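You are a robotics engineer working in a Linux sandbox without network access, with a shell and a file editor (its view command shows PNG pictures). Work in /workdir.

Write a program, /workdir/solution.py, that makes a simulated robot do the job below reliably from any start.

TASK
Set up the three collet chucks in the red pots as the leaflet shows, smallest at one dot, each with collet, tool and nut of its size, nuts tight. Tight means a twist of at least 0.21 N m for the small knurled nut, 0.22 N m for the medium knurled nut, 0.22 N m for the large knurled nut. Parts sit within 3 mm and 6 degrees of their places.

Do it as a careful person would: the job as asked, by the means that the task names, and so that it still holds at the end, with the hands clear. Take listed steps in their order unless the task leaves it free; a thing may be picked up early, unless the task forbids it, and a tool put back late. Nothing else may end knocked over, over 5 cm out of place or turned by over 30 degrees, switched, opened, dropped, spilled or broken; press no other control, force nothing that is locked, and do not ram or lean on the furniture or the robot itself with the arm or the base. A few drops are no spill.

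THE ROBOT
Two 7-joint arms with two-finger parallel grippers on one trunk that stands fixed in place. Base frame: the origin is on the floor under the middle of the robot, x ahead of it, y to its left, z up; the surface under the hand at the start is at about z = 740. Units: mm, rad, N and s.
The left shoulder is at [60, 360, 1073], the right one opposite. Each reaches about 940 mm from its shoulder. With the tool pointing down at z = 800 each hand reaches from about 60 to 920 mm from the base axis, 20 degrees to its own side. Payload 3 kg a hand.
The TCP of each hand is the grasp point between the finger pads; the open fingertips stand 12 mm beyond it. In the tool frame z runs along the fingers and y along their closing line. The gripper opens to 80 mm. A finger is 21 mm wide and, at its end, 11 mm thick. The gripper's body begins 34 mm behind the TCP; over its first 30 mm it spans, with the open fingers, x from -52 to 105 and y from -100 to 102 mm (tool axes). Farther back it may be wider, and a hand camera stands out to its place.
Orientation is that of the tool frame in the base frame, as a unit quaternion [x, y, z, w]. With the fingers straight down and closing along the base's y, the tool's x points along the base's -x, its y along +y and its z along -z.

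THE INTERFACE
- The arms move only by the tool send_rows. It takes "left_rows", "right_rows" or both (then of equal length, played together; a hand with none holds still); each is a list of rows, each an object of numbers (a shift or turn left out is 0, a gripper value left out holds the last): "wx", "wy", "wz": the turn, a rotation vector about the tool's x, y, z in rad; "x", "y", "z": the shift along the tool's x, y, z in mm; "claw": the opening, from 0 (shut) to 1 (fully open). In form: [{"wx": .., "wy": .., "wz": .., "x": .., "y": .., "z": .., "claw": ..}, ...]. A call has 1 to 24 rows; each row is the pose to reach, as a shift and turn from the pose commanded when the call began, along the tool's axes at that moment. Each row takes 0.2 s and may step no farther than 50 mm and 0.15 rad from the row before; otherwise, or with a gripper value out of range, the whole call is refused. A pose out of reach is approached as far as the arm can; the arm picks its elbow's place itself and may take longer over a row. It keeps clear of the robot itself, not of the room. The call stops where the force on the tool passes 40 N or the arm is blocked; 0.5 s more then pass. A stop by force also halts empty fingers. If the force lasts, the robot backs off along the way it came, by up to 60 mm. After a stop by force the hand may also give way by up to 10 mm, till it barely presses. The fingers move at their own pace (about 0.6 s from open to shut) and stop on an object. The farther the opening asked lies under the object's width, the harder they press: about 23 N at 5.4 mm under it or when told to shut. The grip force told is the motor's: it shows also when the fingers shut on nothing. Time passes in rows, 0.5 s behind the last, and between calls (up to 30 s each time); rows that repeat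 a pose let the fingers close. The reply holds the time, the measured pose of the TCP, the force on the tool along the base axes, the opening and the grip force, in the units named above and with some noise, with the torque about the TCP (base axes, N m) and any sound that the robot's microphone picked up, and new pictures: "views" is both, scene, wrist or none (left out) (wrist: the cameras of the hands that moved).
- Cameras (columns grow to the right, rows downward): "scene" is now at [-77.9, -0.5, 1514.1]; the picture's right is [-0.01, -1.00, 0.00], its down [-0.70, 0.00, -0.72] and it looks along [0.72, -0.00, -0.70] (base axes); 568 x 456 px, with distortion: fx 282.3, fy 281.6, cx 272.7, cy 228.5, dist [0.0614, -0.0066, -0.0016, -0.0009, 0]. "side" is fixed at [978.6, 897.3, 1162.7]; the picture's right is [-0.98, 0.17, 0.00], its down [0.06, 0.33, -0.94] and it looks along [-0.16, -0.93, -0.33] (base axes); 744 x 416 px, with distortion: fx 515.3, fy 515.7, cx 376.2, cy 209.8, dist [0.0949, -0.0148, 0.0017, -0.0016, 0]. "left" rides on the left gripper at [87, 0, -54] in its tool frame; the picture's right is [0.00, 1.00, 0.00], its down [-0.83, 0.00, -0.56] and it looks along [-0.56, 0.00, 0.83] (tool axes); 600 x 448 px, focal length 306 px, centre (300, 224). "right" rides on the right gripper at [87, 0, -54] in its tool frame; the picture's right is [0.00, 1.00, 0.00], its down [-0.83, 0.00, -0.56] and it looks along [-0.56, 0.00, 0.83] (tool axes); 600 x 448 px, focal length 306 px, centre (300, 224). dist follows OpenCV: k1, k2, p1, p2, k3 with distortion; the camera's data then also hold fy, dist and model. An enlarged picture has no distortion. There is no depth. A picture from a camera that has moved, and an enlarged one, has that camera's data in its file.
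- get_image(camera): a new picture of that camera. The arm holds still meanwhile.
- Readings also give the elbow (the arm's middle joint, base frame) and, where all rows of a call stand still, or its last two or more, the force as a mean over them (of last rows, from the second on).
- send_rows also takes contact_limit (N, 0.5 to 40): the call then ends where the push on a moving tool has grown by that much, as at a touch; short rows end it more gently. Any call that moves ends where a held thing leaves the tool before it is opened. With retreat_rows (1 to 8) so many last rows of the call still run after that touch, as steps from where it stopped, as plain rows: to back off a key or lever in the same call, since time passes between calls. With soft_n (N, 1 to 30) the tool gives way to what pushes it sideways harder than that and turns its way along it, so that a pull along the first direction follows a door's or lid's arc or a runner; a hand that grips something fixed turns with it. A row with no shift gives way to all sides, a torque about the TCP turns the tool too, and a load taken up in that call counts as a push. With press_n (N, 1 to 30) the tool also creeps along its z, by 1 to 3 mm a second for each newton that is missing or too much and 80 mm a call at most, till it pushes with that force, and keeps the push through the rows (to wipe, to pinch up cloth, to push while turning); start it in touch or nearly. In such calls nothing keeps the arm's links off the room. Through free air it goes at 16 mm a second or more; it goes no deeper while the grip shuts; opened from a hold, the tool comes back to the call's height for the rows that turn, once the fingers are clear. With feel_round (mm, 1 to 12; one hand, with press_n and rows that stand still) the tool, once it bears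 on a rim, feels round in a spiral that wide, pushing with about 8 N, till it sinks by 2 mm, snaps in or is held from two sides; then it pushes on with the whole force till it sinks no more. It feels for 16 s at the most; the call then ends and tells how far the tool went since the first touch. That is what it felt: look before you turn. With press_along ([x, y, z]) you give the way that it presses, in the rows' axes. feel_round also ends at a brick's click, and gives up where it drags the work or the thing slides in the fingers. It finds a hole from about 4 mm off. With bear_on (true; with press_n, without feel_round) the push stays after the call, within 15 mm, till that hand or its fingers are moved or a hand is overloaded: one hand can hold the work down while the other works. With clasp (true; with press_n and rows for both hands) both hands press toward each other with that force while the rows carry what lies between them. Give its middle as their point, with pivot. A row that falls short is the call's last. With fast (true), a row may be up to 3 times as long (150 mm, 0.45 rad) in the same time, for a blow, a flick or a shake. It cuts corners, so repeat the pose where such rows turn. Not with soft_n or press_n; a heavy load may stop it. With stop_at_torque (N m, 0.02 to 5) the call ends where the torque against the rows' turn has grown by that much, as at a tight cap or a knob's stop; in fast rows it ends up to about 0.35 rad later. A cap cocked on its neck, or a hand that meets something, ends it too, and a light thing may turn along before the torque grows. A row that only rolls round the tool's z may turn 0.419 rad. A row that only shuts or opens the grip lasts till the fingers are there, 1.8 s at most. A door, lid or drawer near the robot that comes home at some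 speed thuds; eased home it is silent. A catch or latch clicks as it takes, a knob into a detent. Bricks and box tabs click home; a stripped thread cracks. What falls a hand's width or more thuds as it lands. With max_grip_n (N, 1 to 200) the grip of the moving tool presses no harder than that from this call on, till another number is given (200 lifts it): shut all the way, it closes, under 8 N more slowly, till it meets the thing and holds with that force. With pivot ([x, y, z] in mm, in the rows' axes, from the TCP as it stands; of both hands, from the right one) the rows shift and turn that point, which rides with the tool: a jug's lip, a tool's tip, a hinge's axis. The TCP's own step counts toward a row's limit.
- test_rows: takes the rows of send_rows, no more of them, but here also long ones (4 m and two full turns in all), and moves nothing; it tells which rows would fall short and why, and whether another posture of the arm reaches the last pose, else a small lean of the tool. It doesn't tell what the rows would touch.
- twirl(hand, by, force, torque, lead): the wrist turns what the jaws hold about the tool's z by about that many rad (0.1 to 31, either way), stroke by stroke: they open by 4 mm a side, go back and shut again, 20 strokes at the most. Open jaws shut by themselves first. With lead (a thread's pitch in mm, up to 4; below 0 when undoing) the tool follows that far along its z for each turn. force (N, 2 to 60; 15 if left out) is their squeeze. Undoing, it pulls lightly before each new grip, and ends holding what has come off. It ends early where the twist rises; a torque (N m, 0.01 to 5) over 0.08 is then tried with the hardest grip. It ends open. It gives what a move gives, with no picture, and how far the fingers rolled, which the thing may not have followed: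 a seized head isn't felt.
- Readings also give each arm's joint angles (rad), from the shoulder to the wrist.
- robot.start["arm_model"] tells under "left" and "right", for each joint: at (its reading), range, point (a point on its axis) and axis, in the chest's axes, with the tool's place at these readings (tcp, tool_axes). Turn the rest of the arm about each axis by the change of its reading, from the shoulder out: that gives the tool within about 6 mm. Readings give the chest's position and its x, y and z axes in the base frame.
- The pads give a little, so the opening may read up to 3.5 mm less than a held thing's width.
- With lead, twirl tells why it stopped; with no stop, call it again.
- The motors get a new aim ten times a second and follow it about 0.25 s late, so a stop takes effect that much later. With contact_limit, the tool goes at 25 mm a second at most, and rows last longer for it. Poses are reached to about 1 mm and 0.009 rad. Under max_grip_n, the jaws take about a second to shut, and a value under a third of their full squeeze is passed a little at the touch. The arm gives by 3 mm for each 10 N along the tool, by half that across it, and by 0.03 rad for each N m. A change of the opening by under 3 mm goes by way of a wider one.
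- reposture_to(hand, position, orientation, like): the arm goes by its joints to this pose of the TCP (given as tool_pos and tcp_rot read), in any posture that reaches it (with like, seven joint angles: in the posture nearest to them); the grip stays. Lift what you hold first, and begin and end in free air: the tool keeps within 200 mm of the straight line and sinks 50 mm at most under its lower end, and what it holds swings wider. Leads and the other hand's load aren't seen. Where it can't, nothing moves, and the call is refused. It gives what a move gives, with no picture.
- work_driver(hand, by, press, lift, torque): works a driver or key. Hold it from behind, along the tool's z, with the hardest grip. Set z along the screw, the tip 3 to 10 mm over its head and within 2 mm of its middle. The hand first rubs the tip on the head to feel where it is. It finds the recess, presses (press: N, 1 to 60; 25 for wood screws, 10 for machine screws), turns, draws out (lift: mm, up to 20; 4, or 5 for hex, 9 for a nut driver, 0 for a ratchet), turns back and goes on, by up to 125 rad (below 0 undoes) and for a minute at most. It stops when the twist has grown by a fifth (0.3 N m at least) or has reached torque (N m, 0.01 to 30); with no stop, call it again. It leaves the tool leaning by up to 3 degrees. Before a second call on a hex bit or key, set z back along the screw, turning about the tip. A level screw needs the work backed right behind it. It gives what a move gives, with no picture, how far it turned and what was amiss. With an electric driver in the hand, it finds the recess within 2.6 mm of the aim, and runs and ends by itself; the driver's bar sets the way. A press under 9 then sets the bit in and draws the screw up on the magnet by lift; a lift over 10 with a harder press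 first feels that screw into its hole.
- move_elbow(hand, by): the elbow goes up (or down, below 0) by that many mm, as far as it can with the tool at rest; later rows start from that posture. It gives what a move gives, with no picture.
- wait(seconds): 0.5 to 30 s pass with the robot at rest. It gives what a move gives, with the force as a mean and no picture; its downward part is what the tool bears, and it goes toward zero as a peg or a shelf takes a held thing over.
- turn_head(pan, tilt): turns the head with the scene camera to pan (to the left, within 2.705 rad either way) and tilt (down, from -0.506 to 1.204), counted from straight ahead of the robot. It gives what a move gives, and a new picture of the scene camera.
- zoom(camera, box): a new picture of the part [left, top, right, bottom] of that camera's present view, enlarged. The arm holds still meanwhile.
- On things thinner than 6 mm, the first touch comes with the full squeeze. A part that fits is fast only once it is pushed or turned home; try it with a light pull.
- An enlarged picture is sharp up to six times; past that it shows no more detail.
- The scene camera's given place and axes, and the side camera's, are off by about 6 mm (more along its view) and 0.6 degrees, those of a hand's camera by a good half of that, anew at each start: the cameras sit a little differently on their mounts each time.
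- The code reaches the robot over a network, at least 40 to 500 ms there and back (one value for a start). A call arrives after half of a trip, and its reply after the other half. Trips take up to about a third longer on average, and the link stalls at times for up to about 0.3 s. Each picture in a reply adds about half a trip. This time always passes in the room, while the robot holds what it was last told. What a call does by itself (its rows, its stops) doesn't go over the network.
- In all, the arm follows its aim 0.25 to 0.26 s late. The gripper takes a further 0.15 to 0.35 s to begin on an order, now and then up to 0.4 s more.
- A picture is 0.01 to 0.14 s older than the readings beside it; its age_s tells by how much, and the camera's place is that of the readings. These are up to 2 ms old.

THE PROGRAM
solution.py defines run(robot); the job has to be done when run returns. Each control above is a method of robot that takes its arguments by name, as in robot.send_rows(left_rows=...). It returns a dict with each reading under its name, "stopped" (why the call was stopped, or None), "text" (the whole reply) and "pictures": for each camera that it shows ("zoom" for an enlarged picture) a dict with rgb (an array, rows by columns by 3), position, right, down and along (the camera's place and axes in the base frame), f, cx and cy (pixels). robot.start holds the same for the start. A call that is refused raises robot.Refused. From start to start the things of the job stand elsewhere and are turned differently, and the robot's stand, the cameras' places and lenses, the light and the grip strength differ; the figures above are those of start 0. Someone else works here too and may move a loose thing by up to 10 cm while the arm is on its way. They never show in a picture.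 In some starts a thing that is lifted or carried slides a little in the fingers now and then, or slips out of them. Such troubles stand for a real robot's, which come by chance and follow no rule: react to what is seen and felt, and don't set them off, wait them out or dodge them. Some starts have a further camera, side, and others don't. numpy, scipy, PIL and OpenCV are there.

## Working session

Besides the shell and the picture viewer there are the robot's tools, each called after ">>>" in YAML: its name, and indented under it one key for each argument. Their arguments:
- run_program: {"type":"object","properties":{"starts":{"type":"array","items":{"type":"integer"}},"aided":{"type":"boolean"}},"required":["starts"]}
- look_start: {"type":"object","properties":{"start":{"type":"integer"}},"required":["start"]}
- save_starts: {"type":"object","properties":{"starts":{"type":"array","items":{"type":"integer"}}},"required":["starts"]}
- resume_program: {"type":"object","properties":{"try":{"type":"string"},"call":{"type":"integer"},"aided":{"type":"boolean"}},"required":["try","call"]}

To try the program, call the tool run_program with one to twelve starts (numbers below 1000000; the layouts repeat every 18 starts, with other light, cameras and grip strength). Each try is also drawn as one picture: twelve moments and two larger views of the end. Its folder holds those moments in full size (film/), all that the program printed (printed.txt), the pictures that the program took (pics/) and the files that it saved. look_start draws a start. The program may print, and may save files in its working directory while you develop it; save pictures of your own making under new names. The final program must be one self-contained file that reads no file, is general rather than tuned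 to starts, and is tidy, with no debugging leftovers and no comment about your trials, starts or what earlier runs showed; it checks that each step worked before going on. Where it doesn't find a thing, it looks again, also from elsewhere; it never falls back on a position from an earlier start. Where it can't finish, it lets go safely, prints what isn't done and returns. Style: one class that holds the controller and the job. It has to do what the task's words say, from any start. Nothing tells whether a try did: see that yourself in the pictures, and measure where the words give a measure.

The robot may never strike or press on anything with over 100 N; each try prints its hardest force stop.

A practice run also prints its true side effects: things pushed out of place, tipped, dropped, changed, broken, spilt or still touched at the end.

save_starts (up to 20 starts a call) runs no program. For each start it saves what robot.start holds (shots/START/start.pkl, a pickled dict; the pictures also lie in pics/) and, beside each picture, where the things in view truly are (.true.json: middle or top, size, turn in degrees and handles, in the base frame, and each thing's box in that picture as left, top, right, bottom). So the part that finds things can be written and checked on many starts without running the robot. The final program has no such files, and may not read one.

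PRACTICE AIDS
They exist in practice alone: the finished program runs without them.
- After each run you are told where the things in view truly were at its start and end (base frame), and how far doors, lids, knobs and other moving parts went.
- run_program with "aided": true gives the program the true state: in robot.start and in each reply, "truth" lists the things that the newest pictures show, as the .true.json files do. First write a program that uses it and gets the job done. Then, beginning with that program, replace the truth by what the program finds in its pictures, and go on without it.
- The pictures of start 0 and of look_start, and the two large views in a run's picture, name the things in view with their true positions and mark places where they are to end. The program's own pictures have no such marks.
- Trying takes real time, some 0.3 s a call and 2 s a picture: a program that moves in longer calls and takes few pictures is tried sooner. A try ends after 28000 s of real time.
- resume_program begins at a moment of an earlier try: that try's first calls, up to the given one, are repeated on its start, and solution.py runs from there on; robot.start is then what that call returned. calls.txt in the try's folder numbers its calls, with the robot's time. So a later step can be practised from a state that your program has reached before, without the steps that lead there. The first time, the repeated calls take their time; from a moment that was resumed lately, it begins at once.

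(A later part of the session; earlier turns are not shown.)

```bash
cd /workdir && ls && ls src dev && wc -l src/* && cat build.sh
```

```text
__pycache__
build.sh
dev
pics
runs
shots
sol.py
solution.py
src
start0
tmp
dev:
ba.py
base.py
brief.sh
col.py
data.py
draw.py
e1.py
e10.py
e11.py
e12.py
e13.py
e14.py
e2.py
e20.py
e21.py
e22.py
e3.py
e4.py
e5.py
e6.py
e7.py
e8.py
e9.py
ed.py
fake.py
fk.py
floor.py
lib.py
lint.py
mem.py
mont.py
odd.sh
pre.py
rect.py
reg.py
rep.py
show.sh
slips.py
strokes.py
t1.py
t2.py
t3.py
t4.py
t5.py
t6.py
t7.py
u1.py
u10.py
u11.py
u12.py
u13.py
u14.py
u15.py
u16.py
u2.py
u3.py
u4.py
u5.py
u6.py
u7.py
u8.py
u9.py
v1.py
v10.py
v2.py
v3.py
v4.py
v5.py
v6.py
v7.py
v8.py
v9.py
w1.py
w2.py
w3.py
w4.py
w5.py
w6.py
w7.py
x1.py
x2.py
x3.py
x4.py
y1.py
y2.py
y2.sh
y3.py
y4.py
y5.py
y6.py
y7.py
y8.py
y9.py

src:
a_head.py
b_init.py
c_see.py
d_parts.py
e_move.py
f_plan.py
g_job.py
z_debug.py
   204 src/a_head.py
    29 src/b_init.py
   359 src/c_see.py
   398 src/d_parts.py
   215 src/e_move.py
   188 src/f_plan.py
   325 src/g_job.py
   116 src/z_debug.py
  1834 total
#!/bin/sh
cd /workdir; cat src/[a-y]_*.py > sol.py
if [ "$1" = dbg ]; then cat sol.py src/z_debug.py > solution.py; fi
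if [ "$1" = final ]; then cp sol.py solution.py; fi
```

```bash
cd /workdir && cat src/a_head.py src/b_init.py src/f_plan.py
```

```text
"""Sets up three collet chucks in the red pots: chucks, collets, tools, then nuts, tightened.

The hand cameras survey the table and are calibrated against each other and the pots. Every part
is a solid of revolution whose outline is fitted to the edges in the pictures. Grasps and paths
are chosen on a height map of what was found. Each part is handled until it is seen in its seat.
Units are mm, rad, N and s; heights in the constants count from the table.
"""
import itertools
from types import SimpleNamespace as Record

import cv2
import numpy as np
from scipy.optimize import least_squares, linear_sum_assignment
from scipy.spatial.transform import Rotation

HANDS = {'left': 1, 'right': -1}
UP, RISE = np.array([0., 0., 1.]), np.array([0., 0., 1., 0., 0., 0.])
SIZES = ('small', 'medium', 'large')
KINDS = ('chuck', 'collet', 'tool', 'nut')

# The height map and the colour votes share this grid over the work area.
CELL, CORNER, GRID = 2., np.array([150., -760.]), (760, 530)

# Fixtures.
TABLE, TABLE_COLOUR = 740., np.array([68., 90., 120.])
POT_PITCH, POT_FOOT, POT_TOP, POT_RADIUS, POT_BORE, KEY_OFFSET, KEY_HEIGHT = 90., 11.4, 63.3, 27., 16.2, 21.5, 7.
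PLATE, DOT_RADIUS, DOT_PITCH, DOT_OFFSET = (270., 85., 10.), 5.6, 15., 34.
LEAFLET_WIDTH, LEAFLET_DEPTH, LEAFLET_HEIGHT, LEAFLET_SLOPE = 420., 193., 265., np.radians(65)
RACKS = {'chuck': Record(foot=(250., 100., 5.), block=(250., 70., 58.), floor=9., pitch=85.),
         'collet': Record(foot=(190., 38., 5.), block=(160., 38., 12.), floor=5., pitch=56.),
         'tool': Record(foot=(190., 36., 5.), block=(160., 35., 32.), floor=5., pitch=56.)}

# Parts, by size.
NOSE_RADIUS, FLANGE_RADIUS, FLANGE, CHUCK_LENGTH = (11., 12.5, 16.), 23., (50.4, 66.4), 102.4
SLOT_HALF_WIDTH, SLOT_FLOOR, CHUCK_BALANCE = 8.3, 16.1, 57.
COLLET_RADIUS, COLLET_FOOT, COLLET_LENGTH = (8.5, 10.5, 13.), (5.95, 7.45, 9.65), (27.5, 31.5, 34.)
TOOL_RADIUS, TOOL_LENGTH, TOOL_SHADE = (4., 5., 6.), (66., 70., 72.), ((5, 62), (62, 135), (34, 86))
NUT_RADIUS, NUT_LENGTH, NUT_TRAVEL, THREAD_PITCH = (14., 17., 21.), 22.5, 6., 1.5
SEAT_TOP = {'chuck': 116.4, 'collet': 126., 'tool': 164., 'nut': 136.}
# The twist that shows a nut has met its seat, one just over what makes it tight, and the one aimed for.
TWIST_SEATED, TWIST_TIGHT, TWIST_AIMED = .11, .23, .33
# How far above its seat a part may be let go, and how deep it goes in from the first possible touch.
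EARLY = {'chuck': 1., 'collet': 5., 'tool': 5., 'nut': 1.}
ENTRY = {'chuck': lambda size: 47., 'collet': lambda size: COLLET_LENGTH[size] - 9.6,
         'tool': lambda size: TOOL_LENGTH[size] - 38., 'nut': lambda size: 50.5}
# The heights above its seat at which a part in a pot is looked for.
RISES = {'chuck': (0, 4, 7, 12), 'collet': (0, 4, 8, 14), 'tool': (0, 8, 16), 'nut': (-6, -3, 0, 4, 8)}
# How far short of its seat a part that has slid in the fingers may stop and still be in.
DROP_IN = {'chuck': 9., 'collet': 9., 'tool': 13., 'nut': 9.}
MOVE_COST, MOST_TRIES, SEARCH_TRIES, WRING_STROKES, WRING_STOPS = 3., 15, 3, 8, 3

# The share of an outline that must lie on edges for a part to count as seen, and as plainly standing.
SEEN, PLAIN = .28, .35
# The least length of outline that must do so, less a fifth of all in view.
LEAST_MERIT = {'chuck': 30., 'collet': 11., 'tool': 3.5, 'nut': 17.}

# The robot.
CAMERA_AT, CAMERA_PITCH, CAMERA_FOCAL = np.array([87., 0., -53.]), np.radians(34.2), 305.8
CAMERA_AXES = np.array([[0, -np.cos(CAMERA_PITCH), -np.sin(CAMERA_PITCH)], [1, 0, 0],
                        [0, -np.sin(CAMERA_PITCH), np.cos(CAMERA_PITCH)]])
PICTURE = np.array([600, 448])
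PAD_HALF, PAD_AHEAD, FINGER_HALF = 8.75, 3.25, 10.5
FINGER = (((0, 13), (-6, 12)), ((3, 20), (-15, -6)), ((8, 27), (-34, -15)))
BODY = (((-22, 22), (-102, 102), (-44, -34)), ((-31, 31), (-102, 102), (-108, -44)),
        ((-52, -30), (-18, 18), (-82, -42)), ((60, 110), (-15, 15), (-86, -50)), ((30, 80), (-15, 15), (-100, -68)))
BULGE_AT, BULGE_RADIUS = np.array([0., 56., -68.5]), 46.
SHOULDER, UPPER_ARM, FOREARM, FOREARM_KINK = np.array([60., 360., 1073.]), 326.6, 392.8, .21
WRIST_BACK, WRIST_ASIDE, ARM_RADIUS, ELBOW_RADIUS, ELBOW_SWAY = 207., 88., 56., 92., .5
ROLL_RANGE = (-3.648, 2.077)
# Room to keep beside and under the fingers, the hand's body and the arm.
TIGHT, CLOSE = ((2, .8), (2, 1), (4, 2)), ((2, .8), (6, 2), (12, 8))
ROOMY, WIDE = ((6, .8), (14, 6), (24, 20)), ((14, 15), (24, 15), (30, 20))
YAWS = np.radians(np.arange(0, 360, 15))
# How the hand may be rolled round a lying part and skewed across it, to fit between other things.
DODGES = np.radians(list(itertools.product((0, -8, 8, -16, 16, -26, 26), (0, -10, 10, -20, 20))))
SURVEY = ((330, 380, -.3, 9), (350, 80, .1, 9), (560, 170, 1.1, 22), (600, 430, -1.57, 0),
          (740, 60, -2.6, 22), (800, 330, -2.9, 19))
SURVEY_HEIGHTS, PARK = (1130., 1170., 1150.), np.array([350., 520., 1080.])


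def unit(v):
    return v / np.maximum(np.linalg.norm(v, axis=-1, keepdims=True), 1e-9)


def wrap(angle, period=2 * np.pi):
    return (angle + period / 2) % period - period / 2


def turn(vector):
    return Rotation.from_rotvec(vector).as_matrix()


def heading(azimuth):
    return np.stack([np.cos(azimuth), np.sin(azimuth), np.zeros_like(azimuth)], -1)


def tilted(tilt, azimuth):
    """The axis that is tipped from the vertical by tilt toward azimuth."""
    return heading(azimuth) * np.sin(tilt) + UP * np.cos(tilt)


def attitude(angles):
    """Tool axes for a yaw, a lean of the fingers toward heading(yaw + pi), and a cant of their closing line."""
    return Rotation.from_euler('ZXY', np.asarray(angles)[..., [0, 2, 1]] + (0, 0, np.pi)).as_matrix()


def angles_of(axes):
    return np.stack([np.arctan2(-axes[..., 0, 1], axes[..., 1, 1]), np.arctan2(axes[..., 2, 0], -axes[..., 2, 2]),
                     np.arcsin(axes[..., 2, 1])], -1)


def solid(skin, hollow, circles, faint=()):
    """A solid of revolution: its outside upward, its inside downward, and its plain and faint circles.

    All are given as pairs of radius and height.
    """
    skin, section = np.array(skin, float), np.array(skin + hollow, float)
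    rings, limbs = [], []
    for r, z in (*circles, *faint):
        count, weight = int(np.clip(2.5 * r, 16, 48)), .35 if (r, z) in faint else 1.
        rings += [(r, z, a, weight * 2 * np.pi * r / count) for a in np.arange(count) * 2 * np.pi / count]
    for (r0, z0), (r1, z1) in zip(skin, skin[1:]):
        count = int(np.hypot(r1 - r0, z1 - z0) / 2.5) * (z1 - z0 > 2)
        limbs += [(r0 + (r1 - r0) * t, z0 + (z1 - z0) * t, (r1 - r0) / (z1 - z0), side, (z1 - z0) / count)
                  for t in (np.arange(count) + .5) / max(count, 1) for side in (-1, 1)]
    radius, length = section.max(0)
    filled = np.zeros((int(length * 4) + 9, int(radius * 8) + 17), np.uint8)
    for side in (-1, 1):
        cv2.fillPoly(filled, [np.round(section * (4 * side, 4) + (filled.shape[1] // 2, 4)).astype(np.int32)], 1)
    inside = cv2.erode(filled, np.ones((3, 3), np.uint8))[:, filled.shape[1] // 2:] > 0
    hull = np.vstack([(0, 0), skin, (0, length)])
    cloud = [(r * np.cos(a), r * np.sin(a), z) for p, q in zip(hull, hull[1:])
             for r, z in np.linspace(p, q, int(np.linalg.norm(q - p) / 1.4) + 2)
             for a in np.linspace(0, 2 * np.pi, int(4.5 * r) + 2)]
    return Record(rings=np.array(rings), limbs=np.array(limbs).reshape(-1, 5), inside=inside,
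                  skin=skin, cloud=np.array(cloud), radius=radius, length=length)


def box(x, y, z, step):
    """Points on the faces of a box."""
    grid = np.stack(np.meshgrid(*[np.linspace(a, b, int(np.ceil(abs(b - a) / step)) + 1) for a, b in (x, y, z)]), -1)
    points = grid.reshape(-1, 3)
    return points[((points == points.min(0)) | (points == points.max(0))).any(1)]


def ball(radius, count):
    """Points spread evenly over a sphere."""
    return radius * tilted(np.arccos(np.linspace(-1, 1, count))[:, None], np.arange(count) * 2.4)


def placed(points, pose):
    """Points of a solid's own frame, in the frame that its pose is given in."""
    first = unit(np.cross(pose.axis, (.36, .48, .8)))
    return pose.foot + points @ np.stack([first, np.cross(pose.axis, first), pose.axis])


def shape_of(kind, size):
    nose, collet, tool = NOSE_RADIUS[size], COLLET_RADIUS[size], TOOL_RADIUS[size]
    if kind == 'chuck':
        (low, high), top, r = FLANGE, CHUCK_LENGTH, FLANGE_RADIUS
        flange = [(r, low + .6), (r, low + 6.8), (r, high - 5.2), (r, high - .7)]
        crown = [(nose, high), (nose, top - 11.2), (nose, top - .7), (nose - .9, top)]
        bore = [(collet, top - .7), (.77 * collet, top - 1.87 * collet)]
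        return solid([(8.8, 0), (15.9, low - 2), (15.9, low), *flange, *crown],
                     [(collet + .7, top), *bore, (0, bore[1][1]), (0, 0)], [(8.8, 0), *flange, *crown, *bore])
    if kind == 'collet':
        top = COLLET_LENGTH[size]
        foot, crown = (COLLET_FOOT[size], .3), [(collet, top - 1.6), (collet - 1.25, top)]
        bore = [(tool + .2, top - .8), (tool + .2, 0)]
        skin = [(foot[0] - .3, 0), foot, (collet, top - 11), *crown]
        return solid(skin, [(tool + 1, top), *bore], [foot, *crown, *bore])
    if kind == 'tool':
        top, tool = TOOL_LENGTH[size], tool - .1
        stepped = [(tool, top - 17.5), (tool, top - 8.8), (2, top - 8.6), (2, top)]
        tip = ([(tool, top - 2.4)], stepped, [(tool, top - 5.5)])[size]
        plain, fluted = (tip, []) if tip is stepped else ([], tip)
        return solid([(tool, 0), *tip, (0, top)], [(0, 0)], [(tool, 0), *plain], fluted)
    r, top = NUT_RADIUS[size] - .15, NUT_LENGTH
    skin = [(r - .4, 0), (r, .4), (r, top - 2.3), (r - 2.15, top)]
    hole = [(tool + .85, top - .9), (tool + .85, top - 3.6)]
    return solid(skin, [(tool + 1.7, top), *hole, (nose, top - 3.6), (nose, 0)], [*skin[1:], *hole, (nose, 0)])


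def grips_of(kind, size):
    """Where a part can be held: height of the pads' middle, width, and least and most slant of the hand in degrees."""
    if kind == 'chuck':
        return (85., 2 * NOSE_RADIUS[size], 0, 90), (np.mean(FLANGE), 2 * FLANGE_RADIUS, 50, 130)
    if kind == 'collet':
        length, width = COLLET_LENGTH[size], 2 * COLLET_RADIUS[size]
        return (length - 1.5, width, 0, 100), (length - 7, width, 0, 180)
    if kind == 'tool':
        length, width = TOOL_LENGTH[size], 2 * TOOL_RADIUS[size]
        return (length - 18, width, 0, 120), (length / 2, width, 50, 130)
    return (NUT_LENGTH - .8, 2 * NUT_RADIUS[size], 0, 50), (NUT_LENGTH / 2, 2 * NUT_RADIUS[size], 0, 180)


class Trouble(Exception):
    """A step did not go as planned."""


# A fit that finds nothing to work on in its pictures ends a step just as trouble does.
FAULTS = (Trouble, ValueError, cv2.error)


class Fitter:
    """The controller and the job."""

    def __init__(self, robot):
        self.robot = robot
        self.state = dict(robot.start)
        self.mount, self.mount_weight = {hand: np.zeros(6) for hand in HANDS}, None
        self.table_colour = dict.fromkeys(HANDS, TABLE_COLOUR)
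        self.pots, self.row, self.holes = None, 0., {}
        self.bench = self.leaflet = self.first_survey = self.survey_height = None
        self.ground = np.zeros(GRID, np.float32)
        self.heights = self.layers = self.widened = None
        self.parts = {(kind, size): Record(kind=kind, size=size, name=f'{SIZES[size]} {kind}',
                                           shape=shape_of(kind, size), grips=grips_of(kind, size), pose=None,
                                           first=None, done=False, doubtful=False, jammed=False, failed=[],
                                           tries=0, setbacks=0)
                      for kind in KINDS for size in range(3)}
        self.spots, self.looks, self.carrying = [], [], None
        wall, mouth = [(POT_RADIUS, 0), (POT_RADIUS, POT_TOP - POT_FOOT)], (POT_BORE, POT_TOP - POT_FOOT)
        self.pot_shape = solid(wall, [mouth, (9, 3), (0, 3), (0, 0)], [*wall, mouth])
        self.finger = np.vstack([box((-FINGER_HALF, FINGER_HALF), *extent, 4.) for extent in FINGER])
        collar = [np.c_[radius * heading(YAWS)[:, :2], np.full(len(YAWS), -back)]
                  for radius in (45, 68, 90) for back in (108, 140)]
        bulges = [BULGE_AT * (1, side, 1) + ball(BULGE_RADIUS, 260) for side in (-1, 1)]
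        body = np.vstack([box(*extent, 10.) for extent in BODY] + collar + bulges)
        self.body = body[np.linalg.norm(abs(body) - abs(BULGE_AT), axis=1) > BULGE_RADIUS - 1]
        self.bowl = np.vstack([-UP, *(tilted(tilt, YAWS[::step]) for tilt, step in ((2.5, 4), (2, 2), (1.57, 2)))])
        self.chart()

    # ---------------------------------------------------------------- choosing grasps

    def seat(self, part):
        """The pose in which a part is to be let go: on the axis of the part or pot that takes it."""
        place = self.pots[part.size]
        if part.kind != 'chuck':
            below = self.parts['collet' if part.kind == 'tool' else 'chuck', part.size]
            place = (below.pose.foot + below.pose.axis * below.shape.length)[:2]
        return Record(foot=np.r_[place, TABLE + SEAT_TOP[part.kind] - part.shape.length], axis=UP,
                      slots=self.row + np.pi / 2 if part.kind == 'chuck' else None)

    def options(self, part, pose, leeway=None, keyed=False, dodges=DODGES[:1]):
        """The ways to hold a part at a pose, as lists of (cost, stance, gap), by the hold that they make.

        The hand may stay higher by leeway; without one, by as much as leaves the part between the pads.
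        A keyed hold also fixes where the chuck's slots are in the hand.
        """
        tilt, azimuth = np.arccos(np.clip(pose.axis[2], -1, 1)), np.arctan2(pose.axis[1], pose.axis[0])
        if np.sin(tilt) < .12:
            ways = [(i % 12 if keyed else None, yaw + (pose.slots if keyed else 0), np.pi * (tilt > 1), 0, 0)
                    for i, yaw in enumerate(YAWS)]
        else:
            ways = [(None, *way, *dodge) for way in ((azimuth, tilt), (azimuth + np.pi, -tilt)) for dodge in dodges]
        found = {}
        for hand, (number, (height, width, least, most)) in itertools.product(HANDS, enumerate(part.grips)):
            holds = [(slant, key, yaw, wrap(np.radians(slant) + tipped), *dodge) for key, yaw, tipped, *dodge in ways
                     for slant in range(-175, 181, 5) if least <= abs(slant) <= most]
            holds = [hold for hold in holds if -.9 < hold[3] < 1.25]
            if not holds:
                continue
            yaw, lean, roll, skew = np.array([hold[2:] for hold in holds]).T
            axes = turn(skew[:, None] * UP) @ turn(roll[:, None] * pose.axis) @ attitude(np.c_[yaw, lean, 0 * yaw])
            stances = np.c_[pose.foot + pose.axis * height - PAD_AHEAD * axes[..., 2], angles_of(axes)]
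            costs = self.strain(hand, stances) + 2 * abs(lean) + 5 * abs(roll) + 8 * abs(skew) + .4 * number
            gaps = (width + 8 + 24 * abs(np.sin(roll)) + 18 * abs(np.sin(skew))) / np.cos(roll) / np.cos(skew)
            limit = np.full(len(holds), leeway) if leeway else (
                PAD_HALF * np.cos(lean) + FINGER_HALF * abs(np.sin(lean)) - 2.5 if np.sin(tilt) > .5 else
                np.full(len(holds), 2. + 6 * number))
            usable = np.flatnonzero(np.isfinite(costs))
            if len(usable):
                rise = np.maximum(-self.headroom(hand, stances[usable], gaps[usable], CLOSE), 0)
                stances[usable, 2] += rise
                costs[usable] += .2 * rise + 1.2
                usable = usable[rise <= limit[usable]]
            if len(usable):
                roomy = usable[self.headroom(hand, stances[usable], gaps[usable] + 8, ROOMY) > -.01]
                costs[roomy] -= 1.2
                gaps[roomy] += 8
            for i in usable:
                found.setdefault((hand, number, *holds[i][:2]), []).append((costs[i], stances[i], gaps[i]))
        return found

    def clearings(self):
        """Free places on the table, well away from everything and in reach of both arms if possible."""
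        room = cv2.distanceTransform((self.bench & (self.layers[0] == 0)).astype(np.uint8), cv2.DIST_L2, 5) * CELL
        far = np.maximum(*[np.hypot(*self.local(Record(at=SHOULDER[:2] * (1, side), yaw=0))) for side in (1, -1)])
        worth = (np.minimum(room, 110) - .25 * np.maximum(far - 640, 0) + 100) * (room > 45)
        places = []
        for _ in range(3):
            places.append(CORNER + CELL * np.array(cv2.minMaxLoc(worth)[3]))
            worth[np.hypot(*self.local(Record(at=places[-1], yaw=0))) < 110] = 0
        return places

    def layovers(self, part):
        """Poses on the table from which a part can be gripped anew, each with the ways to put it so and to take it."""
        lying, stops, leans = self.lying_tilt(part), [], (0, -.3, .3) if part.kind == 'nut' else (0, -.3, .3, .45)
        for place in self.clearings():
            rests = [[(lying + extra, azimuth) for extra in leans] for azimuth in YAWS[::2]]
            if part.kind in ('collet', 'nut'):
                rests.append([(0, 0)])
            for rest in rests:
                poses = [self.rest_pose(part, place, 0, *way) for way in rest]
                puts = [(pose, self.options(part, pose, 6.), 4 * abs(way[0] - rest[0][0]))
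                        for pose, way in zip(poses, rest)]
                stops.append(Record(puts=puts, takes=self.options(part, poses[0]), onward=np.inf))
        return stops

    @staticmethod
    def cheapest(takes, puts):
        """The least cost of a move by one of some holds to one of some targets."""
        return min((min(way[0] for way in takes[hold]) + min(way[0] for way in ways[hold]) + extra
                    for _, ways, extra in puts for hold in ways if hold in takes), default=np.inf)

    def plan(self, part, takes=None):
        """The next move of a part: straight to its seat if that is easy, else by way of the table.

        takes is given for a part that is already in the hand. Gives None if there is no such move.
        """
        seat, keyed = self.seat(part), part.kind == 'chuck' and part.pose.slots is not None
        if not takes:
            self.chart(part, (False, True, True))
            takes = self.options(part, part.pose, dodges=DODGES)
            takes.update(self.options(part, part.pose, keyed=True) if keyed else {})
            takes = {hold: [(cost + self.mistrust(part, hold[0], stance), stance, gap) for cost, stance, gap in ways]
                     for hold, ways in takes.items()}
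        self.chart(part, (False, False, False))
        finals = [(seat, self.options(part, seat, EARLY[part.kind], seat.slots is not None), 0)]
        if part.kind == 'chuck' and not (keyed and self.at_pot(part)):
            on_keys = Record(foot=seat.foot + UP * KEY_HEIGHT, axis=UP)
            finals.append((on_keys, self.options(part, on_keys, EARLY[part.kind]), MOVE_COST))
        puts = finals
        if self.cheapest(takes, finals) > MOVE_COST + 3:
            stops = self.layovers(part)
            for _ in range(2):
                for stop in stops:
                    stop.onward = self.cheapest(stop.takes, puts) + MOVE_COST
                puts = finals + [(pose, ways, extra + stop.onward) for stop in stops if np.isfinite(stop.onward)
                                 for pose, ways, extra in stop.puts]
        moves = []
        for target, ways, extra in puts:
            for hold in ways.keys() & takes.keys():
                yaw, idle = self.stance(hold[0])[3], .5 * self.parked(hold[0])
                moves += [Record(part=part, hand=hold[0], key=hold, grip=part.grips[hold[1]], target=target,
                                 take=take, sidle=np.zeros(3), put=put, open=opening, release=release,
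                                 cost=first + second + extra + idle + .1 * (abs(take[3] - yaw) + abs(put[3] - take[3])))
                          for first, take, opening in takes[hold] for second, put, release in ways[hold]]
        refused = []
        for move in sorted(moves, key=lambda move: move.cost):
            if len(refused) < 25 and not any(move.hand == other.hand and abs(move.take - other.take).max() < 1 and
                                             abs(move.put - other.put).max() < .3 for other in refused):
                if self.reachable(move.hand, move.take, move.put + RISE * 50, move.put):
                    return move
                refused.append(move)
        return None

    def pinches(self, part, hand):
        """All ways to pinch a part in a tight place: askew, by its top, or by its ends.

        For its ends the fingers may come down beside it and then sidle up as far as there is room.
        """
        axis, cloud = part.pose.axis, placed(part.shape.cloud[::5], part.pose)
        ways = np.array(list(itertools.product(YAWS + np.arctan2(axis[1], axis[0]), np.linspace(-.8, 1.15, 14),
                                               (-.3, -.15, 0, .15, .3), (-.4, -.2, 0, .2, .4), range(-18, 19, 6))))
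        angles, along, aside, axes = ways[:, :3], ways[:, 3], ways[:, 4], attitude(ways[:, :3])
        skew = np.arcsin(abs(axes[..., 1] @ axis) * .999)
        by_ends = (skew > 1.28) & (along == 0)
        across = aside[:, None] * np.where(by_ends[:, None], heading(angles[:, 0]), axes[..., 0])
        pads = self.middle(part) + np.outer(along, axis) * part.shape.length + across
        stances, sidles = np.c_[pads - PAD_AHEAD * axes[..., 2], angles], -across * by_ends[:, None]
        reach = np.max([abs(((part.pose.foot + axis * z - pads) * axes[..., 1]).sum(1)) + r * np.cos(skew)
                        for r, z in part.shape.skin], 0)
        gaps = 6 + 2 * np.minimum(reach, (part.shape.radius + (abs(aside) + 11) * np.sin(skew)) / np.cos(skew))
        costs = self.strain(hand, stances) + abs(ways[:, 1:]) @ (1, 3, 3, .1) + 4 * np.sin(2 * skew)
        usable = np.flatnonzero(np.isfinite(costs) & (gaps < 80) & (by_ends | (skew < .85) & (abs(aside) < 7)))
        stances[usable, 2] += np.maximum(-self.headroom(hand, stances[usable], gaps[usable], TIGHT), 0)
        found = []
        for i in usable:
            x, y, z = ((cloud - stances[i, :3] - sidles[i]) @ axes[i]).T
            band = abs(x) < PAD_HALF - 2
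            caught = band & (abs(z - PAD_AHEAD) < PAD_HALF - 2)
            if caught.any() and z.min() > -30:
                # The pads must meet the part where its sides are steep, or they squeeze it out.
                firmness = min(y[caught].max(), -y[caught].min()) / abs(y[band & (abs(z - z[caught].max()) < 6)]).max()
                if firmness > .8:
                    found.append(Record(part=part, hand=hand, take=stances[i], sidle=sidles[i], open=gaps[i],
                                        cost=costs[i] + 15 * (1 - firmness) + self.mistrust(part, hand, stances[i])))
        return found

    def plan_escape(self, part):
        """A move that only gets a part out into the open, the way up that it is."""
        self.chart(part, (False, True, True))
        moves = sorted((move for hand in HANDS for move in self.pinches(part, hand)), key=lambda move: move.cost)
        self.chart(part, (False, False, False))
        middle, spins = self.middle(part), np.repeat(wrap(YAWS[::2]), 3)
        height = middle[2] + TABLE - placed(part.shape.cloud, part.pose)[:, 2].min()
        places, turns = np.c_[np.tile(self.clearings(), (12, 1)), np.full(36, height)], turn(spins[:, None] * UP)
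        for move in moves[:20]:
            take, move.release = move.take, move.open + 6
            puts = np.c_[places + turns @ (take[:3] + move.sidle - middle), take[3] + spins, np.tile(take[4:], (36, 1))]
            rise = np.maximum(-self.headroom(move.hand, puts, move.release, CLOSE), 0)
            puts[:, 2] += rise
            costs = self.strain(move.hand, puts) + .3 * abs(spins) + .3 * rise
            best = costs.argmin()
            if costs[best] < 9 and self.reachable(move.hand, take, puts[best]):
                move.put, move.target = puts[best], Record(foot=places[best] + turns[best] @ (part.pose.foot - middle),
                                                           axis=turns[best] @ part.pose.axis)
                return move
        raise Trouble(f'no way was found to grip the {part.name}')

    @staticmethod
    def mistrust(part, hand, stance):
        """The extra cost of a grasp that is like those which have gone wrong."""
        return sum(.6 + 2 * (np.linalg.norm(stance[3:] - move.take[3:]) < .4)
                   for move in part.failed if move.hand == hand)

    def at_pot(self, part, pose=None):
        return np.linalg.norm(self.middle(part, pose)[:2] - self.pots[part.size]) < 8
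```

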